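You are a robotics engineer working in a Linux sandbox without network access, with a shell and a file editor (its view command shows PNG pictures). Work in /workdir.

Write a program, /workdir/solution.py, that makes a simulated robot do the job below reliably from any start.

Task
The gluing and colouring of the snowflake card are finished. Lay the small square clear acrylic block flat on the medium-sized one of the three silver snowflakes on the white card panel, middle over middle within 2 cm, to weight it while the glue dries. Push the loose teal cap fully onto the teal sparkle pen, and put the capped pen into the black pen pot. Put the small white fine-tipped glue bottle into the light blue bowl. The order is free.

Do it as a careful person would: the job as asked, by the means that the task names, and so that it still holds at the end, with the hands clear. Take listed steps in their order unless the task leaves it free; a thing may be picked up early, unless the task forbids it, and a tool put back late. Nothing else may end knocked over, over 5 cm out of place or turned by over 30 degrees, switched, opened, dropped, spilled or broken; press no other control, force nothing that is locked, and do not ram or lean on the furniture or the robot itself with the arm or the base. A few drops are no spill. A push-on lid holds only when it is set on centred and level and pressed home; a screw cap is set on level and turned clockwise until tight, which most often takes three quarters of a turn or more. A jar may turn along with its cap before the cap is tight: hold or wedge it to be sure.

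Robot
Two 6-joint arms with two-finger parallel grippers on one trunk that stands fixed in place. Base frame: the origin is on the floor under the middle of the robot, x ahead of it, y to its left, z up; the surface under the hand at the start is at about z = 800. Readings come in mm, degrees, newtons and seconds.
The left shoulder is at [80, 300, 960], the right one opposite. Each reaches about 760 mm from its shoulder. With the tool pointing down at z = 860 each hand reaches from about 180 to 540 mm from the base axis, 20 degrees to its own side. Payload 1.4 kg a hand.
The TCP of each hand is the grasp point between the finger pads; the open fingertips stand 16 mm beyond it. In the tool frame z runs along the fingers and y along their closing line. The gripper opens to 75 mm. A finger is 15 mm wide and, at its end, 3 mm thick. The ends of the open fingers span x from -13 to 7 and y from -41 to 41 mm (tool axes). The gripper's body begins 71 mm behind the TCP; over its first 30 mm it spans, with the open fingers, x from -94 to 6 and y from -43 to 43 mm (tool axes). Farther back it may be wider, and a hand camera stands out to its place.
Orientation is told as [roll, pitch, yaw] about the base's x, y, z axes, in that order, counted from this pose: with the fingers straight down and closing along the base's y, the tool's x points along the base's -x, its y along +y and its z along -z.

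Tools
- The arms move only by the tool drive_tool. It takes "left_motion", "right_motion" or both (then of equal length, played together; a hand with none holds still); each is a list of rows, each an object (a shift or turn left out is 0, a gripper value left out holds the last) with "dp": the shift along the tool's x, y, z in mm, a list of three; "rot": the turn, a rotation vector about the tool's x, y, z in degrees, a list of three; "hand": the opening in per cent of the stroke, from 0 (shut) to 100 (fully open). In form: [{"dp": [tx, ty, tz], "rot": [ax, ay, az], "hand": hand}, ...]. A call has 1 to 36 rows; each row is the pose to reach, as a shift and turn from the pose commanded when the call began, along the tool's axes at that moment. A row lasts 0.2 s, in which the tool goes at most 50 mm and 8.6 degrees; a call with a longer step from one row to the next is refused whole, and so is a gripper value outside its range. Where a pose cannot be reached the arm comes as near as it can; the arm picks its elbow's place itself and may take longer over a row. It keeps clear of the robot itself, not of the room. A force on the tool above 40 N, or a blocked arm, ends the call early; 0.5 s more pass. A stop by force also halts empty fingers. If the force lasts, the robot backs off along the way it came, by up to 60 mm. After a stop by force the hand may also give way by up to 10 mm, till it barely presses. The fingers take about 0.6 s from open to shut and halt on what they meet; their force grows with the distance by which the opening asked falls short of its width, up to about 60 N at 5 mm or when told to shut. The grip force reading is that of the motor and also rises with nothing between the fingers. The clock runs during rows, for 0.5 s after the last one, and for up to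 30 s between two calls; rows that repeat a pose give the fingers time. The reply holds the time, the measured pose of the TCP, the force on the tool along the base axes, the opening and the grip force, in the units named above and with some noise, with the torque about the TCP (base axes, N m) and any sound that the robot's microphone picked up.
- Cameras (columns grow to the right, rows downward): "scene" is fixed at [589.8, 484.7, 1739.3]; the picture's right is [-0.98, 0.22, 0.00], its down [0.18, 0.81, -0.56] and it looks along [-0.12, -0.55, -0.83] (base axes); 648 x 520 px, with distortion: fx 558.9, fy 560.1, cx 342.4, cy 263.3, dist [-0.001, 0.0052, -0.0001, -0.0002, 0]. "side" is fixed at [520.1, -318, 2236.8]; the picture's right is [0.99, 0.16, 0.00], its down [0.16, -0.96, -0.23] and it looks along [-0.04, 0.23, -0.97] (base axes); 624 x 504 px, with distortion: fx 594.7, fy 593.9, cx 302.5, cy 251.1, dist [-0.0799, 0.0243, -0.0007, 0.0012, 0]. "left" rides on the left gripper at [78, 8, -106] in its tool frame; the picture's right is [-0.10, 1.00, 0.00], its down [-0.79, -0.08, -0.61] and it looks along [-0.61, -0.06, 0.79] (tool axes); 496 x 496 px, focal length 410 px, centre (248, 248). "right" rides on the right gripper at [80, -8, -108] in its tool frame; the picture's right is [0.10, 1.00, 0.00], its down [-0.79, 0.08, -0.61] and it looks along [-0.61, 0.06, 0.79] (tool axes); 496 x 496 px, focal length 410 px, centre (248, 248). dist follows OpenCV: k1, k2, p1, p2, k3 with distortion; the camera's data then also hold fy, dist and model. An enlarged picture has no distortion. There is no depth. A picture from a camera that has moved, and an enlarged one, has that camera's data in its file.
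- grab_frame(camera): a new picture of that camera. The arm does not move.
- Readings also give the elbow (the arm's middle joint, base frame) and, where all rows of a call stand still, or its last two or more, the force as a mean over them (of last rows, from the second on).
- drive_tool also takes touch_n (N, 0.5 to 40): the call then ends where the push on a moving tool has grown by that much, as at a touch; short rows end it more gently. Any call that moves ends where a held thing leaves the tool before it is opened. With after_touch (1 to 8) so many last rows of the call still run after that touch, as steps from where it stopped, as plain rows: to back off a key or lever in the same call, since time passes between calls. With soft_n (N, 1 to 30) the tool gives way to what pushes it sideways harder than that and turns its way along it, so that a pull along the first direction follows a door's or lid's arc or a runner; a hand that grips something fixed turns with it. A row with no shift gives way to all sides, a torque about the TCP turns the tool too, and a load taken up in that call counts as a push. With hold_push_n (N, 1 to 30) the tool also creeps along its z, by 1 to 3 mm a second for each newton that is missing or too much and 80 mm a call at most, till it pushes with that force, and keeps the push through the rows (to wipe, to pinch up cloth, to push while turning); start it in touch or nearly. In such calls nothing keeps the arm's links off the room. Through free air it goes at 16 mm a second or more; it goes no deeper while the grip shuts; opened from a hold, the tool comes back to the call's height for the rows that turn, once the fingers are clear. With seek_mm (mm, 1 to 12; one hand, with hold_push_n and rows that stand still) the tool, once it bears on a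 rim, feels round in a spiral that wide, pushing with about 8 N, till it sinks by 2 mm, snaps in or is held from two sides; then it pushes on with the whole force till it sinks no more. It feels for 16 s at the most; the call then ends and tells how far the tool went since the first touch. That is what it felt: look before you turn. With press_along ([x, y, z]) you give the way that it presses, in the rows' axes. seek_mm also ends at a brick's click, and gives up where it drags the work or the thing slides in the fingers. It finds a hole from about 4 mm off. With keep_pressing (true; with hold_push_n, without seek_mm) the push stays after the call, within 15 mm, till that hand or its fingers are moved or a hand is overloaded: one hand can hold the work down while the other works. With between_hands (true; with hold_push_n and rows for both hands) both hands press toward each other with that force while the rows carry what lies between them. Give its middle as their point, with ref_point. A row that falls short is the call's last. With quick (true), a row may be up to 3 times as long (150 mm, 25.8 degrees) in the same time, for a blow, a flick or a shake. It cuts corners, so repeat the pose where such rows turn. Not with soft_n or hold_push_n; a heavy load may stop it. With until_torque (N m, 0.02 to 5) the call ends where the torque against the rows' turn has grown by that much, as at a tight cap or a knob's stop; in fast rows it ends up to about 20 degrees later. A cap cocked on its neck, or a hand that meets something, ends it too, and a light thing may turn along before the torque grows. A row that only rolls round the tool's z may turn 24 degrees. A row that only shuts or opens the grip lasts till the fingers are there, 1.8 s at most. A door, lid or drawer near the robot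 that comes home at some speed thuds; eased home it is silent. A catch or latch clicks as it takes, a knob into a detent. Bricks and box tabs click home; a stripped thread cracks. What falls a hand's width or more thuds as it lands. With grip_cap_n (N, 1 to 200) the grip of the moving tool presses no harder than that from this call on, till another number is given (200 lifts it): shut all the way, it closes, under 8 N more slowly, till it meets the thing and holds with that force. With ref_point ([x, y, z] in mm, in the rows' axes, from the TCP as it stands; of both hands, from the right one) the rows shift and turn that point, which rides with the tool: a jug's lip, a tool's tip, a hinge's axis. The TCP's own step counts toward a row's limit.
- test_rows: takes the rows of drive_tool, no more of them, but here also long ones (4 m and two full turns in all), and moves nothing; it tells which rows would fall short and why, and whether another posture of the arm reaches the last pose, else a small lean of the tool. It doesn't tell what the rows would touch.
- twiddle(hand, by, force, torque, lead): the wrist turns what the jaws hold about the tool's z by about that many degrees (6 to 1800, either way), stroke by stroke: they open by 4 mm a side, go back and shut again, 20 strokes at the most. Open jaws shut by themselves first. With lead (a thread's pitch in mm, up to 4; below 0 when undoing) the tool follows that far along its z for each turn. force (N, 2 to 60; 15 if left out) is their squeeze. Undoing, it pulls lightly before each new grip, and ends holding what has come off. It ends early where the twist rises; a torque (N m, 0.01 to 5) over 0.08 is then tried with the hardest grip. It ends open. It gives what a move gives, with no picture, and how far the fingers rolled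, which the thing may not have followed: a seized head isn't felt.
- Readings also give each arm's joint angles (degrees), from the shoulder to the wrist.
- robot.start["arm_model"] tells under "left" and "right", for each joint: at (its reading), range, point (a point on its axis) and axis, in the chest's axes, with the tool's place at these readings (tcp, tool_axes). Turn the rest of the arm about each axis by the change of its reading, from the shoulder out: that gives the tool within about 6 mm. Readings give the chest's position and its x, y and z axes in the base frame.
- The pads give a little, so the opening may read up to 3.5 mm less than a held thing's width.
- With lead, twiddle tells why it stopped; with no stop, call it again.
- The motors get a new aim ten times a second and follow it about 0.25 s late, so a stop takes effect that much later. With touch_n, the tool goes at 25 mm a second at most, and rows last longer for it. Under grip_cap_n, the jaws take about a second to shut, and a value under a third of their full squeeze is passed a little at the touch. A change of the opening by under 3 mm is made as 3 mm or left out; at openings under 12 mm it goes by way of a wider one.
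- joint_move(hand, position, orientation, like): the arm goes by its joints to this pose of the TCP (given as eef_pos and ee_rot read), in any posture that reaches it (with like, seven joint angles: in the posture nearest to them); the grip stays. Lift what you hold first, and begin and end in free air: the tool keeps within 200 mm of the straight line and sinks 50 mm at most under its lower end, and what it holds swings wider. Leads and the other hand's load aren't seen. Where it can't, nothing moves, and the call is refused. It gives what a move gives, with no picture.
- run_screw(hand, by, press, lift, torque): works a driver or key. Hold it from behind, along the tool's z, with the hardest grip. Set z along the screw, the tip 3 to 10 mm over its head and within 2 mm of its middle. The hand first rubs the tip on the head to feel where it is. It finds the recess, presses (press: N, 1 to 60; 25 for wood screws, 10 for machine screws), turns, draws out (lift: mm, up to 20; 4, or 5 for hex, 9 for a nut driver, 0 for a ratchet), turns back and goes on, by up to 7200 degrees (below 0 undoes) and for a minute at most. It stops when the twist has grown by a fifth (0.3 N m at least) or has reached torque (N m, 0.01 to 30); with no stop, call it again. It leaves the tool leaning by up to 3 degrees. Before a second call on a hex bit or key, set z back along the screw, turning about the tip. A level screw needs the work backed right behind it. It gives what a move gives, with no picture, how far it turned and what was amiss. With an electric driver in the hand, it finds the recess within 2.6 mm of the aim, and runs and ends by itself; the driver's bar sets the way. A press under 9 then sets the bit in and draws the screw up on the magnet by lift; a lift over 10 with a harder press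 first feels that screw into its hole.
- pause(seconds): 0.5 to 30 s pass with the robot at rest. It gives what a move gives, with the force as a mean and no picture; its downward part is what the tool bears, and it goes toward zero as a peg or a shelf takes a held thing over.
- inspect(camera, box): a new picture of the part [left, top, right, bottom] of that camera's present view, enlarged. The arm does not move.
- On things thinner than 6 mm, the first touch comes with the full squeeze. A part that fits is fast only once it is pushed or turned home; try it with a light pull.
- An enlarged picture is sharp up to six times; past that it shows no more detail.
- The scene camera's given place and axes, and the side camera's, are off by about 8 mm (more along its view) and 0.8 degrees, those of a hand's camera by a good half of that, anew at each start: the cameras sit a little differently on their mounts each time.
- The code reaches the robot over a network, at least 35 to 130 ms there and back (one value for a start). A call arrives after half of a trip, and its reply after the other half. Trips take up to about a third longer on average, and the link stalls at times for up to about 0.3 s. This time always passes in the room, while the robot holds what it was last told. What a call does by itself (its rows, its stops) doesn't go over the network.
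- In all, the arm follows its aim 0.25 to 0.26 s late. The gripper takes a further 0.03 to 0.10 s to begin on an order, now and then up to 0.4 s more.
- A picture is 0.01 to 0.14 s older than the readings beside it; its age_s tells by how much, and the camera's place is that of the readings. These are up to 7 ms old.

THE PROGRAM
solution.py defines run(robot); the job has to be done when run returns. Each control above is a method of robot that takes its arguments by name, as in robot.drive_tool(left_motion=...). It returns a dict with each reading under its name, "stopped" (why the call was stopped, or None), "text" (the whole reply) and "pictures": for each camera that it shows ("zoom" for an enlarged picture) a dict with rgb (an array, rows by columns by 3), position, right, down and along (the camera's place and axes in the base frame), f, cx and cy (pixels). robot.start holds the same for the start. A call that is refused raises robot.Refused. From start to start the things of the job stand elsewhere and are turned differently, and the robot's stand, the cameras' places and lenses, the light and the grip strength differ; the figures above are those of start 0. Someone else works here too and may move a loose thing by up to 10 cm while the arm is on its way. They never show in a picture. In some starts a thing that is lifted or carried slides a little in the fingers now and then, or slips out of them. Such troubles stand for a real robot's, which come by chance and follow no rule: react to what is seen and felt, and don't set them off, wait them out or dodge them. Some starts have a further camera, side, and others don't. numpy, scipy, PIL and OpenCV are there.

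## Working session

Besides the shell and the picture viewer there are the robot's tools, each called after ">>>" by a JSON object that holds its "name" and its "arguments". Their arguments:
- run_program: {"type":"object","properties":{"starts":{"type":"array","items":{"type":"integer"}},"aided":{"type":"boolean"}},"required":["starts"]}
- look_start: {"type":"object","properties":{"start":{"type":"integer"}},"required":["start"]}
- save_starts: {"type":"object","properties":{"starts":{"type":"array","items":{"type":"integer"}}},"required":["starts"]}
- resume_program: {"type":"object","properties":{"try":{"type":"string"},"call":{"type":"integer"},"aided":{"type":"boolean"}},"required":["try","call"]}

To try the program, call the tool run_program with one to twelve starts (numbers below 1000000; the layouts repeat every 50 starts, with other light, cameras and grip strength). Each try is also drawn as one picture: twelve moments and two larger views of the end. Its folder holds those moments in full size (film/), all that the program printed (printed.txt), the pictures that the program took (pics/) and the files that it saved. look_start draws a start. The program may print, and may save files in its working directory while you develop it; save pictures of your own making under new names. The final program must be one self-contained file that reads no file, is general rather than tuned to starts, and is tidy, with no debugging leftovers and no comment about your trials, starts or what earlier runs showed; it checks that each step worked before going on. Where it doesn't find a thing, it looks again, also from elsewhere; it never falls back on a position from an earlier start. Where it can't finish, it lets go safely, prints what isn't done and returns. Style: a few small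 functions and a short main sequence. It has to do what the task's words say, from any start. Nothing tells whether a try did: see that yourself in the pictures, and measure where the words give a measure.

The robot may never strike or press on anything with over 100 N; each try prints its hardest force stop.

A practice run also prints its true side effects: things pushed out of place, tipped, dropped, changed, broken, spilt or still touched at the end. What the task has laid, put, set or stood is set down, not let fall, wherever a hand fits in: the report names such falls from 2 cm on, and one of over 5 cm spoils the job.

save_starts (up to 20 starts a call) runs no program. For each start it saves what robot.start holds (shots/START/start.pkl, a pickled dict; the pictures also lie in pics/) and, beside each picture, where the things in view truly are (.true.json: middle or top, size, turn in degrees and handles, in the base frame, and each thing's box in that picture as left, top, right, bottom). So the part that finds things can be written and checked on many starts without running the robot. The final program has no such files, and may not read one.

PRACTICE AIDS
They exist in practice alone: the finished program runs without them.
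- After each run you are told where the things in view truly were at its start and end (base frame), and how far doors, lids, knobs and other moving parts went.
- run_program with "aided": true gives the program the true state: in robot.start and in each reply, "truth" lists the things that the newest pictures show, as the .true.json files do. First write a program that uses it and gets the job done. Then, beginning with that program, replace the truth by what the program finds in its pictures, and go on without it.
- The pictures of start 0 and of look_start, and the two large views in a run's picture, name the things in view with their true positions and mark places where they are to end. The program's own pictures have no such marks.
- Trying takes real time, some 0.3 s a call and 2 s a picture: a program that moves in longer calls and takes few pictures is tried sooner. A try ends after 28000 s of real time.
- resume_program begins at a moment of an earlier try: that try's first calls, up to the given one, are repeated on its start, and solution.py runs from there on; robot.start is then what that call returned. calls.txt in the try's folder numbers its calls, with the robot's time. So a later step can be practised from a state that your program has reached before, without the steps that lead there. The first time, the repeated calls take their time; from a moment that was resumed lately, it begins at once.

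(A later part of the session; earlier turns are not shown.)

```bash
cd /workdir; cat src/25_things.py src/30_arm.py
```

```text
# ---------------------------------------------------------------- the things and how they look

def ramp(value, low, high):
    return np.clip((value - low) / (high - low), 0, 1)


def vivid(colour):
    return ramp(teal(colour), 0.12, 0.32) * ramp(abs(colour[..., 2] - colour[..., 1] + 0.06), 0.28, 0.14)


def shade(colour):
    """How much darker than most of its surroundings a colour is."""
    light = colour.mean(axis=2)
    return np.percentile(light, 70) - light


def dull(colour):
    return 1 - vivid(colour)


def black(colour):
    return ramp(shade(colour), 0.15, 0.7) * dull(colour)


def red(colour):
    return ramp(-teal(colour), 0.4, 0.8)


def white(colour):
    neutral = ramp(abs(colour[..., 0] - colour[..., 2] - 0.02), 0.26, 0.1) * ramp(teal(colour), 0.15, 0.05)
    return neutral * ramp(colour.mean(axis=2), -0.9, -0.6)


def pale_blue(colour):
    return ramp(abs(teal(colour) - 0.19), 0.18, 0.06)


def clear(colour):
    return ramp(teal(colour), 0.2, 0.1) * ramp(colour.mean(axis=2), -1.2, -0.9)


def any_colour(colour):
    return np.ones(colour.shape[:2])


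def rod(*rings):
    """Points of a round body along x, from (x, radius) pairs."""
    return np.array([x * X + np.roll(radius * level(a), 1) for x, radius in rings for a in range(0, 360, 15)])


def post(*rings):
    """The same, along z."""
    return np.roll(rod(*rings), -1, axis=1)


def slab(half, *heights):
    return np.array(list(product((-half, half), (-half, half), heights)), float)


@dataclass(eq=False)
class Shape:
    """Convex parts, each with a test of its colour, round an origin so high over the table."""
    name: str
    height: float
    parts: list
    turns: range  # the headings in which it looks different
    enough: float  # the score from which it counts as seen
    squeeze: float = 30  # newtons

    def points(self):
        return np.vstack([points for points, _ in self.parts])

    def width(self):
        return np.ptp(self.points()[:, 1])


PEN_BUTT, PEN_SHOULDER, PEN_TIP, CAP_HALF, PEN_WIDTH = -70.0, 36.5, 70.0, 20.0, 11.0
BARREL = [(rod((PEN_BUTT, 5.3), (-54, 5.5)), black), (rod((-54, 5.5), (20.5, 5.5)), vivid),
          (rod((20.5, 5.5), (35.5, 5.5)), black)]
NIB = [(rod((35.5, 5.5), (PEN_SHOULDER, 5.5)), vivid), (rod((PEN_SHOULDER, 3.3), (53, 3.1), (PEN_TIP, 0.2)), vivid)]
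SLEEVE = rod((-CAP_HALF, 4.5), (1.5 - CAP_HALF, 5.3), (CAP_HALF, 5.3))  # its mouth is toward +x
PEN = Shape("pen", 5.5, BARREL + NIB, range(0, 360, 5), 0.3)
PEN_POINT = Shape("pen", 5.5, [(rod((-5, 5.5), (20.5, 5.5)), vivid), BARREL[2], *NIB], range(1), 0.15)
CAPPED_PEN = Shape("pen", 5.5, BARREL + [((PEN_SHOULDER + CAP_HALF) * X - SLEEVE, vivid)], range(0, 360, 5), 0.3)
CAP = Shape("cap", 5.3, [(SLEEVE, vivid), (rod((CAP_HALF, 3.7)), any_colour)], range(0, 360, 12), 0.3, 35)
STANDING_CAP = Shape("cap", CAP_HALF, [(SLEEVE @ turn(Y * 90).T, vivid)], range(1), 0.3, 35)
BOTTLE = Shape("glue bottle", 12, [(rod((-27, 12), (20, 12), (27, 7)), white), (rod((27, 9), (41, 9)), white),
                                   (rod((41, 3.5), (60, 0.8)), any_colour)], range(0, 360, 10), 0.2, 12)
BLOCK = Shape("block", 5, [(slab(23.6, -5, 5), clear), (slab(23.6, 5), clear)], range(0, 90, 6), 0.2)
BOWL = Shape("bowl", 41, [(post((-41, 24), (-30, 39), (-16, 49), (0, 53)), any_colour), (post((0, 53)), pale_blue)], range(1), 0.2)
POT = Shape("pen pot", 98, [(post((-98, 40), (0, 40)), black), (post((-98, 40), (-93, 40)), black),
                            (post((0, 40)), any_colour)], range(1), 0.1)
MARKER = Shape("marker", 138, [(post((-6, 9), (0, 9)), red), (post((0, 9)), red)], range(1), 0.1)


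@dataclass(eq=False)
class Sighting:
    shape: Shape
    pose: tuple
    score: float = 0.0

    def posts(self):
        """Upright cylinders (x, y, radius, top) that cover it."""
        if self.shape is POT:
            return np.array([[*self.pose[0][:2], 48, TABLE + 178]])
        points = self.shape.points()
        radius, top = points[:, 1].max(), self.pose[0][2] + points[:, 2].max()
        if self.shape is BLOCK:
            middles, radius = slab(16, 0) * [1, 1, 0], 10
            middles = np.vstack([middles, middles * X, middles * Y])
        else:
            middles = np.linspace(points[:, 0].min() + radius, points[:, 0].max() - radius, 12)[:, None] * X
        return np.array([[x, y, radius, top] for x, y, _ in placed(self.pose, middles)])


def edge_field(image):
    """Each pixel's edge direction, as the cosine and sine of twice its angle, faded where it is weak."""
    dx, dy = (ndimage.gaussian_filter(image, (1.1, 1.1, 0), order=order) for order in ((0, 1, 0), (1, 0, 0)))
    field = np.dstack([(dx * dx - dy * dy).sum(axis=2), (2 * dx * dy).sum(axis=2)])
    return field / ((dx * dx + dy * dy).sum(axis=2, keepdims=True) + 0.035**2)


def silhouettes(shape, pose, eye, plane):
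    """The parts' outlines, as cast from the eye on the plane through the pose, the farthest first."""
    outlines = []
    for points, test in shape.parts:
        rays = placed(pose, points) - eye
        cast = eye + rays * ((pose[0] - eye) @ plane[2] / (rays @ plane[2]))[:, None] - pose[0]
        outlines.append((np.linalg.norm(rays.mean(axis=0)), cast @ plane[:2].T, test))
    return [outline[1:] for outline in sorted(outlines, key=lambda outline: -outline[0])]


def drawn(outlines, reach, step):
    """A picture of the outlines with one channel for each."""
    labels = np.zeros(2 * (2 * reach[::-1] + 1), np.uint8)
    for label, (points, _) in enumerate(outlines, 1):
        corners = np.rint(16 * (2 * (points / step + reach) + 0.5)).astype(np.int32)
        cv2.fillConvexPoly(labels, cv2.convexHull(corners), label, shift=4)
    return np.dstack([cv2.resize(np.float32(labels == label), None, fx=0.5, fy=0.5, interpolation=cv2.INTER_AREA)
                      for label in range(1, len(outlines) + 1)])


def match(view, shape, guess, half, step, turns, normal=Z, count=1):
    """The best fits of a shape's edges and colours, shifted from the guess within a plane and turned in it."""
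    across = unit(np.cross(normal, guess[1][:, 0]))
    plane = np.array([np.cross(across, normal), across, normal])
    options = [turn(normal * angle) @ guess[1] for angle in turns]
    outlines = [silhouettes(shape, (guess[0], axes), view.pose[0], plane) for axes in options]
    reach = np.max([abs(points).max(axis=0) for parts in outlines for points, _ in parts], axis=0)
    reach = (np.minimum(reach, 400) / step).astype(int) + 5
    places = patch(guess[0], half, step, *plane[:2])
    colour, seen = view.sample(patch(guess[0], (reach + np.array(places.shape[1::-1]) // 2) * step, step, *plane[:2]))
    edges = edge_field(colour) * seen[..., None]
    likeness = {test: np.float32(np.where(seen, test(colour), 0.9)) for _, test in shape.parts}
    scores, drawn_edges = [], []
    for parts in outlines:
        drawing = drawn(parts, reach, step)
        lines = edge_field(0.3 * drawing)
        score = cv2.matchTemplate(edges, lines / np.linalg.norm(lines, axis=2).sum(), cv2.TM_CCORR)
        for test, image in likeness.items():
            area = drawing[..., [test is own for _, own in parts]].sum(axis=2)
            if area.sum() > 1:
                score *= cv2.matchTemplate(image, area / area.sum(), cv2.TM_CCORR)
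        scores.append(score)
        drawn_edges.append(lines)
    best, which, found = np.max(scores, axis=0), np.argmax(scores, axis=0), []
    for _ in range(count):
        at = peak(best)
        whole = evenness(edges[at[0]:, at[1]:], drawn_edges[which[at]])
        found.append(Sighting(shape, (places[at], options[which[at]]), best[at] * whole))
        best[np.linalg.norm(places - places[at], axis=2) < 30] = 0
    return found


def evenness(edges, lines):
    """Near 1 if all four quarters of the drawn lines are seen alike, near 0 if one is missing."""
    weight = np.linalg.norm(lines, axis=2)
    agreement = (edges[:len(lines), :lines.shape[1]] * lines).sum(axis=2)
    (row, column), (rows, columns) = ndimage.center_of_mass(weight), np.indices(weight.shape)
    quarter = (2 * (rows > row) + (columns > column)).ravel()
    shares = np.bincount(quarter, agreement.ravel()) / (np.bincount(quarter, weight.ravel()) + 1e-3)
    return np.sqrt(np.clip(shares.min() / max(shares.mean(), 1e-3), 0.05, 1))


def on_table(shape, point, heading=0.0):
    return at_height(point, TABLE + shape.height), turn(Z * heading)


def search(view, shape, near, half, count=1):
    return match(view, shape, on_table(shape, near), half, 2.0, shape.turns, count=count)


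def refine(view, sighting):
    turns = np.arange(-7, 8) if len(sighting.shape.turns) > 1 else [0]
    closer = match(view, sighting.shape, sighting.pose, 14, 1.0, turns)[0]
    final = match(view, closer.shape, closer.pose, 3, 0.5, np.multiply(turns, 0.25))[0]
    return Sighting(closer.shape, final.pose, closer.score)


def triangulate(views, shape, pose):
    """The pose of a pen or cap in the air, fitted in turn to views from two sides, and each view's score."""
    shape = replace(shape, parts=[(points, dull if test is black else test) for points, test in shape.parts])
    for half, step, angle in ((14, 0.7, 2.5), (7, 0.45, 1.0), (7, 0.35, 0.3)):
        scores = []
        for view in views:
            found = match(view, shape, pose, half, step, angle * np.arange(-4, 5), unit(view.pose[0] - pose[0]))[0]
            pose = found.pose
            scores.append(found.score)
    return pose, scores


# ---------------------------------------------------------------- the arms

FULL_OPENING = 75.0
FINGERTIPS = np.array([[6.0, -39.0, 16.0], [6.0, 39.0, 16.0]])
TRUNK = np.array([[0, y, 135, 905] for y in range(-400, 401, 50)], float)
TABLE_TOP = np.array([[500, 0, 2000, TABLE + 5]])


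@lru_cache
def hand_points(opening):
    """Points all over the hand and its camera, in tool axes."""
    points = []
    for z in range(16, -57, -12):
        for x in np.linspace(7, max(-94, -5 - 1.05 * (16 - z) - 1.3 * max(0, -27 - z)), 8):
            points += [(x, s * (opening / 2 + t), z) for s in (-1, 1) for t in (0, 3 + 0.3 * (16 - z))]
    points += product(np.linspace(-94, 6, 8), np.linspace(-45, 45, 7), (-71, -86, -101))
    points += [(-44, 0, z) + 33 * level(a) for z in range(-120, -201, -20) for a in range(0, 360, 30)]
    points += [(x, y, -120) for x in range(-10, 80, 10) for y in (-10, 10)]
    points += [(89 + x, y, z - 120) for x, z in ((17, 2), (-17, -2), (2, -17), (-2, 17)) for y in (-22, 0, 22)]
    return np.array(points, float)


def gap_to(balls, posts):
    """The least gap between balls (x, y, z, radius) and upright cylinders (x, y, radius, top)."""
    beside = cdist(balls[:, :2], posts[:, :2]) - posts[:, 2]
    return (np.maximum(beside, balls[:, 2:3] - posts[:, 3]) - balls[:, 3:]).min()


def gap_between(balls, others):
    return (cdist(balls[:, :3], others[:, :3]) - balls[:, 3:] - others[:, 3]).min()


def as_row(step):
    return {"dp": list(step[:3]), "rot": list(step[3:])}


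def eased(count):
    t = np.arange(1, count + 1) / count
    return t * t * (3 - 2 * t)


class Arm:
    """One arm, worked in true poses: its readings are corrected by what calibration found."""

    def __init__(self, robot, name, readings):
        self.robot, self.name, self.side, self.readings = robot, name, SIDES[name], readings
        self.mount = compose(inverse(self.read_pose()), camera_pose(robot.start["pictures"][name]))
        self.home = self.read_pose()
        self.errors = np.zeros(24)  # joint offsets, sag, and the offsets of tool, camera and shoulder
        self.grey = np.full(3, 170.0)
        self.held = None  # what it holds, with its pose in tool axes
        self.partner = None

    def read_pose(self):
        axes = Rotation.from_euler("xyz", self.readings[self.name + "_ee_rot"], degrees=True).as_matrix()
        return np.array(self.readings[self.name + "_eef_pos"], float), axes @ TOOL_DOWN

    def to_true(self, read):
        q = solve_joints(self.side, read)[0]
        levers = np.array([[1, 0.6, 0.25], [0, 1, 0.4], [0, 0, 1]]) @ np.sin(link_angles(q))
        bent = q + self.errors[:6] + np.r_[0, self.errors[6:9] * levers, 0, 0]
        tool = nudge(read, difference(forward(self.side, q), forward(self.side, bent)))
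        return shifted(nudge(tool, self.errors[9:15]), self.errors[21:])

    def to_read(self, true):
        return compose(true, compose(inverse(self.to_true(true)), true))

    def pose(self):
        return self.to_true(self.read_pose())

    def opening(self):
        return self.readings[self.name + "_grip_width"]

    def room(self, pose):
        return solve_joints(self.side, self.to_read(pose))[1]

    def corrected(self, picture):
        tool = self.to_true(compose(camera_pose(picture), inverse(self.mount)))
        return compose(tool, nudge(self.mount, self.errors[15:21]))

    def holding(self):
        """The pose of what it holds."""
        return compose(self.pose(), self.held.pose)

    def carrying(self, pose):
        """The hand's pose that puts what it holds at this pose."""
        return compose(pose, inverse(self.held.pose))

    def check_hold(self):
        if self.held and self.opening() < self.held.shape.width() - 5:
            name, self.held = self.held.shape.name, None
            raise Trouble(f"the {self.name} hand has lost the {name}")

    def balls(self, pose, opening=None):
        """Balls that cover the forearm, the hand and what it holds."""
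        points = hand_points(round(self.opening() if opening is None else opening))
        if self.held:
            points = np.vstack([points, placed(self.held.pose, self.held.shape.points()[::3])])
        elbow, wrist, joint = arm_points(self.side, solve_joints(self.side, pose)[0])
        outward = np.cross(joint - wrist, np.cross(Z, joint - [60, 300 * self.side, 0]))
        links = np.vstack([np.linspace(elbow, wrist, 8), joint, joint - 65 * unit(outward)])
        return np.vstack([np.c_[placed(pose, points), np.zeros(len(points))], np.c_[links, np.full(len(links), 42)]])

    def clearance(self, pose, posts, opening=None):
        return gap_to(self.balls(pose, opening), np.vstack([TRUNK, posts]))

    def drive(self, steps, **options):
        """Run rows, given as steps from the present aim. A stop of the call is Trouble."""
        self.call([as_row(step) for step in steps], **options)
        if self.readings["stopped"]:
            raise Trouble(f"{self.name} hand: {self.readings['stopped']}")
        self.check_hold()

    def call(self, rows, **options):
        self.readings.update(self.robot.drive_tool(**{self.name + "_motion": rows}, **options))

    def grip(self, opening, force=200):
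        self.call([{"hand": min(100.0, 100 * opening / FULL_OPENING)}], grip_cap_n=force)

    def step(self, goal, speed=60):
        """One straight move from where the hand is read to be, which also takes out its lag."""
        step = difference(self.read_pose(), self.to_read(goal))
        rows = max(np.linalg.norm(step[:3]) / (0.2 * speed), np.linalg.norm(step[3:]) / 4)
        self.drive([step * t for t in eased(min(int(rows) + 1, 36))])

    def shift(self, vector, speed=25):
        """Move the aim without turning it, which leaves the wrist's friction undisturbed."""
        rows = int(np.linalg.norm(vector) / (0.2 * speed)) + 2
        self.drive([np.r_[vector @ self.pose()[1] * t, 0, 0, 0] for t in eased(rows)])

    def settle(self, goal, within=1.2, tries=5):
        for _ in range(tries):
            miss = difference(self.pose(), goal)
            if np.linalg.norm(miss[:3]) < within and np.linalg.norm(miss[3:]) < 0.5 * within:
                break
            self.step(goal)

    def slide(self, goal, stops=(0.3, 0.7, 1.0), speed=60):
        """Go along a straight line, coming back onto it at each stop."""
        start = self.pose()
        for t in stops:
            self.step(nudge(start, difference(start, goal) * t), speed)

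    def joint_path(self, poses):
        joints = [solve_joints(self.side, self.to_read(pose))[0] for pose in poses]
        return np.vstack([np.linspace(a, b, int(abs(b - a).max() / 2.5) + 2) for a, b in zip(joints, joints[1:])])

    def route(self, goal, posts):
        """A joint path to the goal that keeps off the posts, the table and the other arm, rising only as needed."""
        if self.room(goal) < 0:
            raise Trouble(f"the {self.name} hand does not reach so far")
        start, routes = self.pose(), []
        other = self.partner.balls(self.partner.pose())
        groups = [TRUNK, TABLE_TOP, *posts[:, None]]

        def gaps(pose):
            balls = self.balls(pose)
            return np.array([gap_between(balls, other), *(gap_to(balls, group) for group in groups)])

        wanted = np.minimum(25, np.minimum(gaps(start), gaps(goal)) - 3)
        for first, last in sorted(product((0, 50, 110, 180, 260), repeat=2), key=sum):
            path = self.joint_path([start, self.raised(start, first), self.raised(goal, last), goal])
            least = np.min([gaps(self.to_true(forward(self.side, q))) for q in path], axis=0)
            if (least >= wanted).all():
                return path
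            routes.append((least[least < wanted].min(), path))
        gap, path = max(routes, key=lambda route: route[0])
        if gap < 5:
            raise Trouble(f"the {self.name} hand finds no free way")
        return path

    def raised(self, pose, height):
        """The pose so much higher, its fingers swung forward as far as the arm needs for that."""
        hinge = level(bearing(pose[0] - [60, 300 * self.side, 0]) - 90)
        options = [(pose[0] + Z * height, turn(hinge * swing) @ pose[1]) for swing in range(0, 50, 10)]
        return next((option for option in options if height and self.room(option) > 3), pose)

    def travel(self, goal, posts):
        """Follow a free route, slowly where the arm is stretched, and let the hand come to rest."""
        path = self.route(goal, posts)
        poses = [forward(self.side, q) for q in path]
        legs = np.array([difference(a, b) for a, b in zip(poses, poses[1:])])
        stretch = 1 / np.sin(np.radians(np.clip(path[:, 2] - FOREARM_BEND, 18, 90)))
        spans = np.linalg.norm(legs[:, :3], axis=1) / 30, np.linalg.norm(legs[:, 3:], axis=1) / 5, 15 * abs(np.diff(stretch))
        clock = np.cumsum(np.r_[0, np.max(spans, axis=0) + 1e-3])
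        places = np.interp(eased(int(clock[-1]) + 2) * clock[-1], clock, np.arange(len(clock)))
        rows = [nudge(poses[int(t)], legs[min(int(t), len(legs) - 1)] * (t % 1)) for t in places] + 6 * poses[-1:]
        base = self.read_pose()
        for first in range(0, len(rows), 36):
            self.drive([difference(base, row) for row in rows[first:first + 36]])
            base = rows[first:first + 36][-1]
        self.settle(goal, within=4, tries=2)

    def park(self, posts):
        """Wait out of the way; with a load, well over the table."""
        place = np.array([440.0, 220 * self.side, 1130] if self.held else [290.0, 340 * self.side, 1090])
        if np.linalg.norm(self.pose()[0] - place) > 15:
            self.travel((place, attitude(0, 55)), posts)

    def view(self, picture):
        return View(picture, self.corrected(picture), self.grey)


class FixedCamera:
    """A camera in the room, with the correction to its given pose."""

    def __init__(self, robot, name):
        self.robot, self.name = robot, name
        self.error, self.grey = np.zeros(6), np.full(3, 170.0)

    def view(self, picture):
        return View(picture, nudge(camera_pose(picture), self.error), self.grey)


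def look(camera, points=None):
    """A new view from an arm's or a fixed camera, enlarged to show the points if any are given."""
    robot, name = camera.robot, camera.name
    if points is None:
        return camera.view(robot.grab_frame(camera=name)["pictures"][name])
    whole = camera.view(robot.start["pictures"][name])
    if isinstance(camera, Arm):
        whole.pose = compose(camera.pose(), nudge(camera.mount, camera.errors[15:21]))
    size = np.array(whole.picture["rgb"].shape[1::-1])
    pixels = whole.project(np.reshape(points, (-1, 3))).clip(0, size)
    half = size * np.clip((np.ptp(pixels, axis=0) / size).max(), 1 / 6, 1) / 2
    middle = np.clip((pixels.min(axis=0) + pixels.max(axis=0)) / 2, half, size - half)
    box = [int(round(v)) for v in (*(middle - half), *(middle + half))]
    return camera.view(robot.inspect(camera=name, box=box)["pictures"]["zoom"])
```

```bash
cd /workdir; cat src/40_calib.py src/50_bench.py
```

```text
# ---------------------------------------------------------------- calibration

ERROR_SPREAD = np.r_[0.3, 0.4, 0.5, 2.5, 2, 2.5, [0.3] * 3, [1.2] * 3, 0.3, 0.3, 0.8, 4, 4, 7, [0.3] * 3, [30] * 3]
VIEW_SPREAD = np.r_[np.full(3, 1.0), np.full(3, 0.15)]


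def viewpoints(arm, target, posts):
    """Free poses, each as unlike the earlier ones as can be, whose camera looks down on the target."""
    ahead, options = bearing(target - [60, 300 * arm.side, 0]), []
    for swing, pitch, roll, aside, distance in product(range(-60, 61, 20), (45, 55, 65, 75, 85), range(-90, 91, 30),
                                                       (-0.3, 0, 0.3), (220, 280, 340, 400)):
        axes = attitude(ahead + swing, pitch, roll)
        sight = axes @ arm.mount[1] @ unit(np.array([aside, -0.36, 1]))
        pose = target - distance * sight - axes @ arm.mount[0], axes
        if sight[2] < -0.45 and pose[0][2] > TABLE + 85:
            q, room = solve_joints(arm.side, pose)
            if room > 6:
                options.append((pose, q))
    joints = np.array([q for _, q in options]) * [2, 1, 1, 1, 1.5, 0.7]
    novelty = 1000 - np.linalg.norm(joints - joints.mean(axis=0), axis=1)
    while novelty.max() > 0:
        best = np.argmax(novelty)
        if arm.clearance(options[best][0], posts) > 40:
            yield options[best][0]
            novelty = np.minimum(novelty, np.linalg.norm(joints - joints[best], axis=1))
        novelty[best] = 0


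def survey_mat(arm, flake, posts):
    """Pictures of the mat from varied postures, each with the camera's pose over the mat."""
    pictures, sightings = [], []
    for pose in islice(viewpoints(arm, flake, posts), 14):
        arm.travel(pose, posts)
        view = look(arm)
        pictures.append(view.picture)
        over_mat = pose_over_mat(view, flake)
        if over_mat is not None:
            sightings.append((view.picture, over_mat))
            arm.grey = mat_colour(view, flake)
        if len(sightings) == 6:
            break
    arm.park(posts)
    if len(sightings) < 3:
        raise Trouble(f"the {arm.name} camera does not make out the mat")
    return sightings, fingertip_pixels(pictures)


def calibrate(arms, surveys, flake):
    """Fit each arm's errors so that its camera poses agree with the mat. Gives the mat's pose."""

    def misfit(x):
        mat, parts = (at_height(x, CARD), turn(Z * x[2])), [x[2:3] / 1.0]
        for arm, (sightings, tips), errors in zip(arms, surveys, x[3:].reshape(len(arms), -1)):
            arm.errors = errors
            own_view = View(sightings[0][0], nudge(arm.mount, errors[15:21]), arm.grey)
            parts += [errors / ERROR_SPREAD, (arm.to_true(arm.home)[0] - arm.home[0]) / 2]
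            parts += [(own_view.project(FINGERTIPS) - tips).ravel()]
            parts += [difference(arm.corrected(picture), compose(mat, over_mat)) / VIEW_SPREAD
                      for picture, over_mat in sightings]
        return np.concatenate(parts)

    x = least_squares(misfit, np.r_[flake[:2], np.zeros(1 + len(arms) * len(ERROR_SPREAD))]).x
    x = least_squares(misfit, x, loss="soft_l1", f_scale=2).x
    misfit(x)
    return at_height(x, CARD), turn(Z * x[2])


def calibrate_fixed(camera, mat):
    view = look(camera, patch(mat[0], 200, 200))
    over_mat = pose_over_mat(view, mat[0])
    if over_mat is not None:
        camera.error = difference(camera_pose(view.picture), compose(mat, over_mat))
    camera.grey = mat_colour(view, mat[0])


# ---------------------------------------------------------------- finding things

class Bench:
    """The robot at its table, and where it has last seen each thing."""

    def __init__(self, robot):
        readings = dict(robot.start)
        self.left, self.right = self.arms = [Arm(robot, name, readings) for name in SIDES]
        self.left.partner, self.right.partner = self.right, self.left
        self.cameras = [FixedCamera(robot, name) for name in ("scene", "side") if name in robot.start["pictures"]]
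        self.seen, self.tiles = {}, {}
        self.doubted = []  # sightings on which a grasp has failed
        self.flake = None
        self.pen = PEN  # CAPPED_PEN once the cap has snapped on

    def posts(self, *without):
        return np.vstack([np.zeros((0, 4)), *(s.posts() for name, s in self.seen.items() if name not in without)])

    def park(self):
        for arm in self.arms:
            arm.park(self.posts())

    def lookouts(self):
        """Cameras with the table in view: first those in the room, then that of each free hand, held high."""
        yield from self.cameras
        for arm in self.arms:
            for (reach, pitch), swing in product(((330, 82), (440, 62)), (20, -15, -45)):
                pose = [60, 300 * arm.side, 1045] + reach * level(swing * arm.side), attitude(swing * arm.side, pitch)
                if not arm.held and arm.room(pose) > 3 and arm.clearance(pose, self.posts()) > 20:
                    arm.partner.park(self.posts())
                    arm.travel(pose, self.posts())
                    yield arm

    def hidden(self, camera, view, guess):
        """Whether another thing is known to be at that place or in front of it, or an arm is in the way."""
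        sight = np.vstack([at_height(guess.pose[0], TABLE), np.linspace(guess.pose[0], view.pose[0], 100)])
        sight = np.c_[sight, np.zeros(len(sight))]
        return (gap_to(sight, np.vstack([TRUNK, self.posts(guess.shape.name)])) < 2
                or any(gap_between(sight, arm.balls(arm.pose())) < 12 for arm in self.arms if arm is not camera))

    def guesses(self, camera, shapes):
        """The likeliest places for a thing on the part of the table that the arms reach, tile by tile."""
        rough, whole = [], isinstance(camera, Arm) and look(camera)
        for tile in product(self.flake[0] + [-240, -30], range(-375, 376, 250)):
            key = camera, tile, self.left.readings["time"]
            view = self.tiles[key] = whole or self.tiles.get(key) or look(camera, patch(at_height(tile, TABLE), 190, 190))
            rough += [(guess, view) for shape in shapes for guess in search(view, shape, tile, (105, 125), 2)]
        rough = [(guess, view) for guess, view in rough if not self.hidden(camera, view, guess)]
        rough.sort(key=lambda pair: -pair[0].score)
        return sorted((refine(view, guess) for guess, view in rough[:5]), key=lambda guess: -guess.score)

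    def belief(self, sighting):
        """Its score, less for each grasp that failed there. A standing cap also looks like a lying one."""
        doubts = sum(old.shape is sighting.shape and np.linalg.norm(old.pose[0] - sighting.pose[0]) < 15
                     for old in self.doubted)
        return sighting.score * 0.65**doubts * (1.25 if sighting.shape is STANDING_CAP else 1)

    def search(self, shapes):
        """The likeliest place that an enlarged picture bears out, from the first camera that shows any."""
        self.park()
        for camera in self.lookouts():
            guesses = self.guesses(camera, shapes)
            checked = [inspect(camera, guess) for guess in guesses[:3]
                       if guess.score > max(0.5 * guess.shape.enough, 0.6 * guesses[0].score)]
            if any(checked):
                return max(filter(None, checked), key=self.belief)
        raise Trouble(f"the {shapes[0].name} is not to be seen")

    def find(self, shape):
        """Look for a thing, first where it was, and note its place."""
        last = self.seen.pop(shape.name, None)
        found = last and last not in self.doubted and inspect(self.cameras[0], last)
        self.seen[shape.name] = found or self.search((STANDING_CAP, CAP) if shape.name == CAP.name else (shape,))
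        return self.seen[shape.name]


def inspect(camera, guess):
    """The thing as an enlarged picture of the guessed place shows it, or None."""
    view = look(camera, placed(guess.pose, guess.shape.points()) + 25 * slab(1, 0)[:, None])
    found = refine(view, search(view, guess.shape, guess.pose[0], 16)[0])
    return found if found.score > found.shape.enough else None


def get_ready(bench):
    """Clear the view, find the card, calibrate arms and cameras on the mat and see where the things are."""
    for arm in bench.arms:
        arm.step(shifted(arm.pose(), Z * (TABLE + 190 - arm.pose()[0][2])), speed=120)
    bench.park()
    for camera in bench.lookouts():
        flake, score = find_flake(look(camera), [620, 0], (330, 400))
        if score > 0.055:
            bench.flake = flake
            break
    else:
        raise Trouble("the snowflake card is not to be seen")
    for camera in bench.cameras:
        calibrate_fixed(camera, (flake, np.eye(3)))
    roughly = bench.find(POT).posts() + [0, 0, 20, 0]
    mat = calibrate(bench.arms, [survey_mat(arm, flake, roughly) for arm in bench.arms], flake)
    bench.flake = mat[0]
    for camera in bench.cameras:
        calibrate_fixed(camera, mat)
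    for shape in (POT, BOWL, PEN, BOTTLE, BLOCK, CAP):
        with suppress(Trouble):
            bench.find(shape)
```

```bash
cd /workdir; cat src/60_handling.py
```

```text
# ---------------------------------------------------------------- picking up and setting down

@dataclass
class Grasp:
    """A way to take a thing, told in the thing's own frame."""
    arm: Arm
    heading: float
    pitch: float
    along: float  # from the thing's origin to the fingertips, along the hand's heading
    merit: float = 0.0
    height: float = 1.5  # of the hand's lowest point over the table

    def pose(self, sighting):
        heading = bearing(sighting.pose[1][:, 0]) + self.heading
        axes = attitude(heading, self.pitch)
        point = sighting.pose[0] + self.along * level(heading) - 10 * axes[:, 2]
        return at_height(point, TABLE + self.height - (hand_points(0) @ axes[2]).min()), axes

    def hover(self, sighting):
        """The pose from which the hand's camera looks down on it as steeply as it can with all of it in view."""
        pose = nudge(self.pose(sighting), np.r_[-85 * Z, 0, 0, 0])
        points = placed(inverse(pose), placed(sighting.pose, sighting.shape.points())) - self.arm.mount[0]
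        return nudge(pose, np.r_[X * (points[:, 0] + 0.22 * points[:, 2]).max(), 0, 0, 0])


def gape_for(shape):
    return min(shape.width() + 24, FULL_OPENING)


def best_grasp(bench, sighting, grasps):
    """Of the grasps within reach, the one with the most merit and room, or None."""
    posts, gape, rated = bench.posts(sighting.shape.name), gape_for(sighting.shape), []
    for grasp in grasps:
        arm, pose, hover = grasp.arm, grasp.pose(sighting), grasp.hover(sighting)
        room = min(arm.room(p) for p in (pose, hover, shifted(pose, 40 * Z)))
        if room > 3:
            gap = min(arm.clearance(pose, posts, gape), arm.clearance(shifted(pose, 40 * Z), posts, gape),
                      arm.clearance(hover, posts, FULL_OPENING))
            if gap > -8:
                rated.append((grasp.merit + min(room, 12) + min(gap, 30) + 3 * min(gap, 8), grasp))
    return max(rated, key=lambda option: option[0], default=(0, None))[1]


def confirm(arm, before):
    """Look at a thing again from close by. It is Trouble if it is not where it was seen."""
    view, shape = look(arm), before.shape
    now = refine(view, match(view, shape, before.pose, 24, 1.5, range(-15, 16, 5) if len(shape.turns) > 1 else [0])[0])
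    if now.score < 0.6 * shape.enough or np.linalg.norm(now.pose[0] - before.pose[0]) > 14:
        raise Trouble(f"the {shape.name} is no longer where it was seen")
    return now


def take_hold(arm, thing, force):
    """Shut the fingers on a thing and note how it lies between them: centred, and square to them."""
    arm.grip(0, force)
    if not -5 < arm.opening() - thing.shape.width() < 4:
        raise Trouble(f"the {arm.name} hand misses the {thing.shape.name}")
    place, axes = compose(inverse(arm.pose()), thing.pose)
    side = axes[:, 0] if abs(axes[1, 0]) < 0.7 else axes[:, 1]
    arm.held = Sighting(thing.shape, (place * [1, 0, 1], turn_onto(side, side * [1, 0, 1]) @ axes))


def lift(bench, sighting, grasp):
    """Look at a thing again from close by, grip it and lift it. Gives the arm."""
    arm = grasp.arm
    if arm.held:
        empty_hands(bench)
    arm.partner.park(bench.posts())
    arm.grip(FULL_OPENING)
    arm.travel(grasp.hover(sighting), bench.posts())
    bench.doubted.append(sighting)
    sighting = confirm(arm, sighting)
    pose = grasp.pose(sighting)
    arm.grip(gape_for(sighting.shape))
    arm.slide(shifted(pose, 35 * Z), (0.5, 1))
    arm.slide(pose, (0.4, 0.8, 1), speed=40)
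    arm.settle(pose, within=1.5, tries=2)
    take_hold(arm, sighting, sighting.shape.squeeze)
    del bench.seen[sighting.shape.name], bench.doubted[-1]
    arm.slide(shifted(pose, 40 * Z), (0.4, 1), speed=50)
    return arm


def pick_up(bench, sighting, grasps):
    """Lift a thing in the best of these ways. If it lies too far or badly for all, it is first moved to the middle."""
    grasp = best_grasp(bench, sighting, grasps)
    if grasp:
        return lift(bench, sighting, grasp)
    shape, grasps = sighting.shape, []
    period, length = min(shape.turns.stop, 180), np.ptp(shape.points()[:, 0])
    for arm, heading, pitch, part in product(bench.arms, range(0, 360, 10), (42, 50, 60, 75, 90), (-0.25, 0, 0.25)):
        skew = min(heading % period, -heading % period)
        if skew <= 20:
            grasps.append(Grasp(arm, heading, pitch, part * length, -skew / 2 - 40 * abs(part) - 40 * bool(arm.held)))
    grasp = best_grasp(bench, sighting, grasps)
    if not grasp:
        raise Trouble(f"no hand can get at the {shape.name}")
    set_down(bench, lift(bench, sighting, grasp))
    raise Trouble(f"the {shape.name} had to be moved first")


def let_go(arm, back, extra=12):
    """Open just enough and draw the fingers away by that shift."""
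    arm.grip(arm.opening() + extra)
    arm.held = None
    arm.slide(shifted(arm.pose(), back), (0.3, 1))


def resting(arm):
    """The hand's pitch at which what it holds comes down squarely on the table, and the TCP's height then."""
    points = np.vstack([hand_points(0), placed(arm.held.pose, arm.held.shape.points())])

    def awkwardness(pitch):
        up = attitude(0, pitch)[2]
        slope = arm.held.pose[1][:, 0] @ up
        return arm.held.pose[0] @ up - (points @ up).min() + 40 * abs(slope) * np.sqrt(1.001 - slope**2)

    pitch = min(range(36, 111), key=awkwardness)
    return pitch, TABLE + 1 - (points @ attitude(0, pitch)[2]).min()


def set_down(bench, arm):
    """Lay what a hand holds on the bare table before the mat, as near to the middle as there is room."""
    (pitch, height), shape = resting(arm), arm.held.shape
    options = [(at_height((bench.flake[0] - x, y), height), attitude(heading, pitch))
               for x, y, heading in product((190, 225, 260), range(-120, 121, 30), range(-90, 91, 15))]
    pose = max(options, key=lambda p: min(arm.clearance(p, bench.posts(), FULL_OPENING), 40) - abs(p[0][1]) / 8
               + 5 * min(arm.room(p), arm.room(shifted(p, 40 * Z)), 10) - (p[0][0] - bench.flake[0]) / 8)
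    arm.partner.park(bench.posts())
    arm.travel(shifted(pose, 40 * Z), bench.posts())
    arm.slide(pose, (0.5, 0.85, 1), speed=30)
    let_go(arm, 50 * Z)
    bench.find(shape)


def empty_hands(bench):
    """Lay down what the hands hold. A pen that is held by its end is first passed to the other hand."""
    for arm in bench.arms:
        if arm.held and resting(arm)[1] > TABLE + 60:
            with suppress(Trouble):
                pass_pen(bench, arm, ACROSS_FINGERS[arm.partner.name])
                arm = arm.partner
        if arm.held:
            set_down(bench, arm)


def holder(bench, shape):
    return next((arm for arm in bench.arms if arm.held and arm.held.shape is shape), None)


# ---------------------------------------------------------------- the glue

def pick_up_glue(bench):
    grasps = [Grasp(bench.right, heading, pitch, 0, -abs(pitch - 65) / 4 - heading / 30, 3)
              for heading, pitch in product((0, 180), range(45, 91, 5))]
    return pick_up(bench, bench.find(BOTTLE), grasps)


def glue_is_in(bowl, camera):
    guess = at_height(bowl.pose[0], TABLE + 25), np.eye(3)
    view = look(camera, None if isinstance(camera, Arm) else patch(guess[0], 80, 80))
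    return match(view, BOTTLE, guess, 20, 1.5, BOTTLE.turns)[0].score > 0.12


def put_glue_in_bowl(bench):
    bowl = bench.find(BOWL)
    arm = holder(bench, BOTTLE) or pick_up_glue(bench)
    options = [arm.carrying((at_height(bowl.pose[0], TABLE + 29) - 2 * level(heading), turn(Z * heading) @ turn(Y * -16)))
               for heading in range(0, 360, 10)]
    posts = bench.posts(BOWL.name)
    pose = max(options, key=lambda p: min(arm.room(p), arm.room(shifted(p, 55 * Z)), arm.clearance(p, posts), 40))
    arm.travel(shifted(pose, 55 * Z), bench.posts())
    pose = shifted(pose, confirm(arm, bowl).pose[0] - bowl.pose[0])
    arm.slide(pose, (0.5, 0.85, 1), speed=40)
    let_go(arm, 60 * Z)
    seen = glue_is_in(bowl, arm)
    bench.park()
    if not seen and not any(glue_is_in(bowl, camera) for camera in bench.cameras):
        raise Trouble("the glue bottle is not seen in the bowl")


# ---------------------------------------------------------------- the block

def block_on_flake(bench, arm, held):
    """The hand's pose that sets the block, so held, down on the snowflake, and what that pose is worth."""
    ahead, options = bearing(bench.flake - [60, 300 * arm.side, 0]), []
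    points = np.vstack([hand_points(48), placed(held, BLOCK.points())])
    pitch = np.degrees(np.arcsin(held[1][2, 2] * -1))
    for short, tilt, swing in product(range(0, 16, 3), range(0, 9, 2), (0, -15, 15, -30, 30)):
        if pitch - tilt < 35.5:
            continue
        axes = attitude(ahead + swing, pitch - tilt)
        pose = at_height(bench.flake - short * level(ahead) - axes @ held[0], CARD + 2.5 - (points @ axes[2]).min()), axes
        room = arm.room(pose)
        if room > 2:
            gap = arm.clearance(pose, bench.posts(BLOCK.name), FULL_OPENING)
            options.append((min(gap, 25) + min(room, 10) / 2 - 2 * short - tilt - abs(swing) / 10, pose))
            if gap > 25 and room > 10:
                break
    return max(options, key=lambda option: option[0], default=(-999, None))


def pick_up_block(bench):
    block, grasps = bench.find(BLOCK), []
    for arm, pitch, along in product(bench.arms, (42, 46, 52, 60), (-15, -8, 0)):
        held = compose(inverse(Grasp(arm, 0, pitch, along).pose(block)), block.pose)
        merit = block_on_flake(bench, arm, held)[0] + along / 3 + pitch / 5
        grasps += [Grasp(arm, heading, pitch, along, merit) for heading in range(0, 360, 90) if merit > -500]
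    return pick_up(bench, block, grasps)


def follow_flake(bench):
    """Note it if the card has been moved."""
    flake, score = find_flake(look(bench.cameras[0], patch(bench.flake, 150, 150)), bench.flake, 135)
    if score > 0.07 and np.linalg.norm(flake - bench.flake) > 6:
        bench.flake = flake


def check_block(bench, laid):
    for camera in bench.lookouts():
        view = look(camera, patch(laid[0], 80, 80))
        block = refine(view, match(view, BLOCK, laid, 30, 1.5, range(-20, 21, 5))[0])
        if block.score > BLOCK.enough:
            bench.seen[BLOCK.name] = block
            if np.linalg.norm(block.pose[0] - bench.flake) < 16:
                return
            break
    raise Trouble("the block is not seen in the middle of the snowflake")


def lay_block_on_flake(bench):
    follow_flake(bench)
    arm = holder(bench, BLOCK) or pick_up_block(bench)
    pose = block_on_flake(bench, arm, arm.held.pose)[1]
    if pose is None:
        raise Trouble("the snowflake is out of reach")
    back = 35 * Z - 20 * level(bearing(pose[1][:, 2]))
    arm.travel(shifted(pose, back), bench.posts())
    arm.slide(shifted(pose, 8 * Z), (0.6, 1), speed=40)
    arm.slide(pose, (0.6, 1), speed=30)
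    laid = at_height(arm.holding()[0], CARD + BLOCK.height), turn(Z * bearing(arm.holding()[1][:, 0]))
    let_go(arm, back, extra=16)
    bench.park()
    check_block(bench, laid)
```

```bash
cd /workdir; cat src/70_pen.py src/80_main.py
```

```text
# ---------------------------------------------------------------- the pen and its cap

def pen_hold(along, angle):
    """The pen's pose in a hand that grips it at this point of its length, turned by this angle between the pads."""
    axes = turn(Y * angle)
    return np.array([-3.0, 0.0, 10.0]) - along * axes[:, 0], axes


BY_BUTT, BY_CAP = pen_hold(-32, -82), pen_hold(66, 119)
ACROSS_FINGERS = {"left": pen_hold(20, 180), "right": pen_hold(-20, 0)}
CAP_ON_PEN = (PEN_SHOULDER + CAP_HALF) * X, turn(Y * 180)
NIB_LENGTH = PEN_TIP - PEN_SHOULDER
PEN_GAPE, RUN_UP = 36, 68


def backed(pose, away):
    return nudge(pose, np.r_[away, 0, 0, 0])


def hold_options(arm, held, pen, away):
    """The hand's poses, rolled round the pen, that hold it at this pose and can go back by away."""
    for roll in range(0, 360, 15):
        pose = compose(nudge(pen, np.r_[0, 0, 0, X * roll]), inverse(held))
        q, room = solve_joints(arm.side, pose)
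        if room > 8 and solve_joints(arm.side, backed(pose, away))[1] > 8:
            across = unit(np.cross(pen[1][:, 0], compose(pose, arm.mount)[0] - pen[0]))
            strain = max(abs(q[4] - 90) - (60 if arm.name == "left" else 35), 0)
            yield min(room, 20) / 2 - strain / 3 + 2 * np.cross(across, pen[1][:, 0])[2], pose, across


def meeting(bench, holds, aways, openings):
    """Poses in which both hands have the pen, each by its hold, and their cameras see it from two sides."""
    posts, pairs = bench.posts(), []
    for x, y, z, heading in product((0, 40), (-80, -40, 0, 40), (980, 1030, 1080), (50, 60, 70, 85)):
        pen = np.array([max(bench.flake[0] - 265, 400) + x, y, z]), turn(Z * heading)
        options = [list(hold_options(arm, held, pen, away)) for arm, held, away in zip(bench.arms, holds, aways)]
        pairs += [(a[0] + b[0] - 20 * (a[2] @ b[2]) ** 2 - z / 50, a[1], b[1]) for a, b in product(*options)]
    for _, *poses in sorted(pairs, key=lambda pair: -pair[0]):
        hands = [placed(pose, hand_points(opening)) for pose, opening in zip(poses, openings)]
        if cdist(*hands).min() > 12 and all(arm.clearance(backed(pose, away * t), posts) > 25
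                                            for arm, pose, away in zip(bench.arms, poses, aways) for t in (0, 1)):
            return poses
    raise Trouble("the hands find no room to meet")


def pick_up_pen(bench):
    ways = [*product([0], range(70, 111, 10), (10, 25)), *product([180], range(50, 91, 10), (-20, -30))]
    grasps = [Grasp(bench.left, heading, pitch, along, -abs(pitch - 80) / 5) for heading, pitch, along in ways]
    pick_up(bench, bench.find(bench.pen), grasps)


def see_hold(arm, views, shape):
    """Correct how a hand holds the pen or its cap from views of it."""
    pose, scores = triangulate(views, shape, arm.holding())
    if max(scores) < 0.1:
        raise Trouble(f"the {shape.name} is not seen in the {arm.name} hand")
    arm.held.pose = compose(inverse(arm.pose()), pose)


def pass_pen(bench, giver, hold):
    """The other hand takes the pen, by this hold. The right hand is always the one nearer to the butt."""
    taker, order = giver.partner, slice(None, None, giver.side)
    poses = meeting(bench, (giver.held.pose, hold)[order], (-60 * Z, -80 * Z)[order], (PEN_WIDTH, PEN_GAPE)[order])
    giving, taking = poses[order]
    giver.travel(giving, bench.posts())
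    taker.grip(PEN_GAPE)
    taker.travel(backed(taking, -80 * Z), bench.posts())
    see_hold(giver, (look(giver), look(taker)), giver.held.shape)
    taking = in_line(compose(taking, hold), giver.holding(), hold)
    taker.slide(taking, (0.4, 0.8, 1), speed=50)
    taker.settle(taking)
    take_hold(taker, Sighting(giver.held.shape, giver.holding()), 200 if hold is BY_BUTT else CAP.squeeze)
    let_go(giver, -60 * giving[1][:, 2], extra=25)
    bench.park()


def in_line(present, wanted, held):
    """The hand's pose that takes a round thing, so held, from its present pose onto the wanted one's axis."""
    return compose((wanted[0], turn_onto(present[1][:, 0], wanted[1][:, 0]) @ present[1]), inverse(held))


def pick_up_cap(bench):
    """A standing cap has its mouth down. Of a lying one, the hand's camera sees the nearer end."""
    left, cap = bench.left, bench.find(CAP)
    if cap.shape is STANDING_CAP:
        ways = product(range(-90, 91, 10), (50, 56, 61, 70))
        pick_up(bench, cap, [Grasp(left, heading, pitch, 0, -abs(pitch - 61) / 2, 24) for heading, pitch in ways])
        left.held = Sighting(CAP, nudge(left.held.pose, np.r_[0, 0, 0, Y * 90]))
    else:
        pick_up(bench, cap, [Grasp(left, heading, pitch, 0, -pitch / 5) for heading, pitch in product((0, 180), (80, 85, 90))])
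        if mouth_is_near(left) != (left.held.pose[1][0, 0] > 0):
            left.held.pose = nudge(left.held.pose, np.r_[0, 0, 0, Y * 180])


def mouth_is_near(arm):
    return MOUTH(arm)


def cap_offset(bench):
    """The way from the cap's seat on the pen to its mouth."""
    return placed(bench.left.holding(), CAP_HALF * X) - placed(bench.right.holding(), PEN_SHOULDER * X)


def see_pen_and_cap(bench):
    views = look(bench.right), look(bench.left)
    for arm, shape in zip(bench.arms, (CAP, PEN_POINT)):
        see_hold(arm, views, shape)


def face_pen_and_cap(bench):
    left, right = bench.arms
    holds = compose(left.held.pose, inverse(CAP_ON_PEN)), right.held.pose
    aways = 10 * holds[0][1][:, 0], -RUN_UP * holds[1][1][:, 0]
    poses = meeting(bench, holds, aways, (PEN_WIDTH, PEN_WIDTH))
    left.travel(poses[0], bench.posts())
    right.travel(backed(poses[1], aways[1]), bench.posts())


def thread_pen_into_cap(bench):
    """Steer the nib into the cap by eye. The hand keeps creeping on, as its joints lag anew at each reversal."""
    left, right = bench.arms
    for _ in range(70):
        if np.linalg.norm(cap_offset(bench)) < NIB_LENGTH + 20:
            see_pen_and_cap(bench)
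        offset, axis = cap_offset(bench), right.holding()[1][:, 0]
        gap = offset @ axis
        aside = offset - gap * axis
        miss = np.linalg.norm(aside)
        if gap < NIB_LENGTH + 3 and miss > (3.2 if gap > NIB_LENGTH - 4 else 7):
            right.shift((gap - RUN_UP) * axis)
            seat = compose(left.holding(), inverse(CAP_ON_PEN))
            right.step(in_line(right.holding(), backed(seat, -RUN_UP * X), right.held.pose))
        elif gap < 4:
            return
        else:
            right.shift(0.7 * aside + min(gap - 1, np.interp(miss, (1.5, 4), (4.5, 2))) * axis)
    raise Trouble("the nib does not go into the cap")


def press_together(bench, forces):
    """Aim each joint past its place by just what it yields, so that the hands push without shifting."""
    axis, motions = bench.right.holding()[1][:, 0], {}
    for arm in bench.arms:
        q = solve_joints(arm.side, arm.read_pose())[0]
        give = yielding(arm.side, arm.read_pose(), -arm.side * axis)
        aims = [forward(arm.side, q + give * force) for force in forces]
        motions[arm.name + "_motion"] = [as_row(difference(aims[0], aim)) for aim in aims[1:]]
    bench.left.readings.update(bench.left.robot.drive_tool(**motions))
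    return "snap" in bench.left.readings["text"]


def push_cap_home(bench):
    """Press harder and harder until the cap is heard to snap on, then ease off."""
    for force in range(5, 36, 5):
        snapped = press_together(bench, np.linspace(force - 5, force, 4))
        if snapped or bench.left.readings["stopped"]:
            break
    press_together(bench, np.linspace(force, 0, 10))
    if not snapped:
        raise Trouble("the cap does not snap on")


def hangs_from_fingers(arm):
    return bool(arm.held) and arm.held.shape is CAPPED_PEN and arm.held.pose[1][:, 0] @ BY_CAP[1][:, 0] > 0.93


def cap_pen(bench):
    """Cap the pen between the hands. The left hand keeps it if its hold suits the pot, else the right."""
    left, right = bench.arms
    face_pen_and_cap(bench)
    axis = right.holding()[1][:, 0]
    try:
        thread_pen_into_cap(bench)
        push_cap_home(bench)
    except Trouble:
        right.shift(-RUN_UP * axis)
        raise
    with suppress(Trouble):
        see_pen_and_cap(bench)
    bench.pen = right.held.shape = CAPPED_PEN
    left.held = Sighting(CAPPED_PEN, compose(inverse(left.pose()), right.holding()))
    done = right if hangs_from_fingers(left) else left
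    let_go(done, -70 * done.pose()[1][:, 2], extra=25)
    done.park(bench.posts())


def way_into_pot(arm, floor, free, heading):
    """Poses that lower the pen, each leaning it back only as far as the arm's reach needs, and what the way costs."""
    hinge, way, cost = level(bearing(floor - [60, 300 * arm.side, 0]) - 90), [], 0
    for height in np.linspace(200, 8, 13):
        butt = floor + height * Z + np.interp(height, (30, 130), (4, 9)) * free
        for lean in range(0, 31, 2):
            axes = turn(hinge * lean) @ turn(Z * heading) @ turn(Y * -90)
            pose = arm.carrying((butt - PEN_BUTT * axes[:, 0], axes))
            if arm.room(pose) > 6:
                break
        else:
            return np.inf, None
        way.append(pose)
        cost += lean / 8
    return cost + 12 * abs(pose[1][:, 1] @ free) + abs(solve_joints(arm.side, pose)[0][4] - 90) / 6, way


def teal_over(pot, camera):
    """The area of teal that a camera sees over the pot's rim."""
    view = look(camera, placed(pot.pose, post((-20, 70), (70, 70))))
    middle = pot.pose[0] + 25 * Z
    return vivid(view.sample(patch(middle, 55, 1.0, view.pose[1][:, 0], view.pose[1][:, 1]))[0]).sum()


def put_pen_in_pot(bench):
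    """Lower the pen butt first into the free middle of the pot, past the thick marker that stands near it."""
    left, pot = bench.left, bench.find(POT)
    floor = at_height(pot.pose[0], MAT)
    view = look(bench.cameras[0], placed(pot.pose, post((-20, 50), (60, 50))))
    marker = match(view, MARKER, on_table(MARKER, floor), 22, 1.0, [0])[0]
    free = level(bearing(floor - marker.pose[0])) * (marker.score > MARKER.enough)
    heading = min(range(0, 360, 10), key=lambda heading: way_into_pot(left, floor, free, heading)[0])
    way = way_into_pot(left, floor, free, heading)[1]
    if not way:
        raise Trouble("the pen pot is out of reach")
    before = [teal_over(pot, camera) for camera in bench.cameras]
    left.travel(way[0], bench.posts())
    for camera in bench.cameras:
        views = look(left), look(camera, placed(left.holding(), CAPPED_PEN.points() * [1.2, 4, 4]))
        pose, scores = triangulate(views, CAPPED_PEN, left.holding())
        if scores[-1] > 0.2:
            left.held.pose = compose(inverse(left.pose()), pose)
            break
    for pose in way_into_pot(left, floor, free, heading)[1] or way:
        left.step(pose, speed=40)
    let_go(left, 70 * Z, extra=6)
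    left.park(bench.posts())
    after = [teal_over(pot, camera) for camera in bench.cameras]
    LOG('CHECK pot teal',np.round(before),np.round(after))


def cap_and_pot_pen(bench):
    left, right = bench.arms
    if not hangs_from_fingers(left) and not right.held:
        if not holder(bench, bench.pen):
            empty_hands(bench)
            pick_up_pen(bench)
        pass_pen(bench, left, BY_BUTT)
    if bench.pen is PEN:
        if not left.held:
            pick_up_cap(bench)
        cap_pen(bench)
    if right.held:
        pass_pen(bench, right, BY_CAP)
    put_pen_in_pot(bench)


# ---------------------------------------------------------------- the whole job

def recover(bench):
    """After a mishap: note what has slipped out, free empty fingers and go back to the waiting places."""
    bench.left.readings.update(bench.left.robot.pause(seconds=1))
    for arm in bench.arms:
        with suppress(Trouble):
            arm.check_hold()
    for arm in bench.arms:
        if not arm.held:
            arm.grip(arm.opening() + 16)
        if arm.pose()[0][2] < TABLE + 60:
            arm.slide(shifted(arm.pose(), 50 * Z))
    bench.park()


def persist(bench, step):
    """Try a step until it is done or the same trouble has come four times. A repeat makes it start afresh."""
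    mishaps, troubles = (Trouble, bench.left.robot.Refused, ValueError, cv2.error), []
    while True:
        try:
            step(bench)
            return True
        except mishaps as trouble:
            print(f"Setback: {trouble}.")
            troubles.append(str(trouble))
        repeats = troubles.count(troubles[-1])
        give_up = repeats == 4 or len(troubles) == 12
        for remedy in (recover, empty_hands, recover) if give_up or repeats == 2 else (recover,):
            with suppress(*mishaps):
                remedy(bench)
        if give_up:
            return False


def run(robot):
    bench = Bench(robot)
    jobs = {"the glue bottle is not in the bowl": put_glue_in_bowl,
            "the pen is not capped and in the pot": cap_and_pot_pen,
            "the block is not on the snowflake": lay_block_on_flake}
    ready = persist(bench, get_ready)
    undone = [lack for lack, job in jobs.items() if not (ready and persist(bench, job))]
    print(f"Not done: {'; '.join(undone)}." if undone else "Done.")
```

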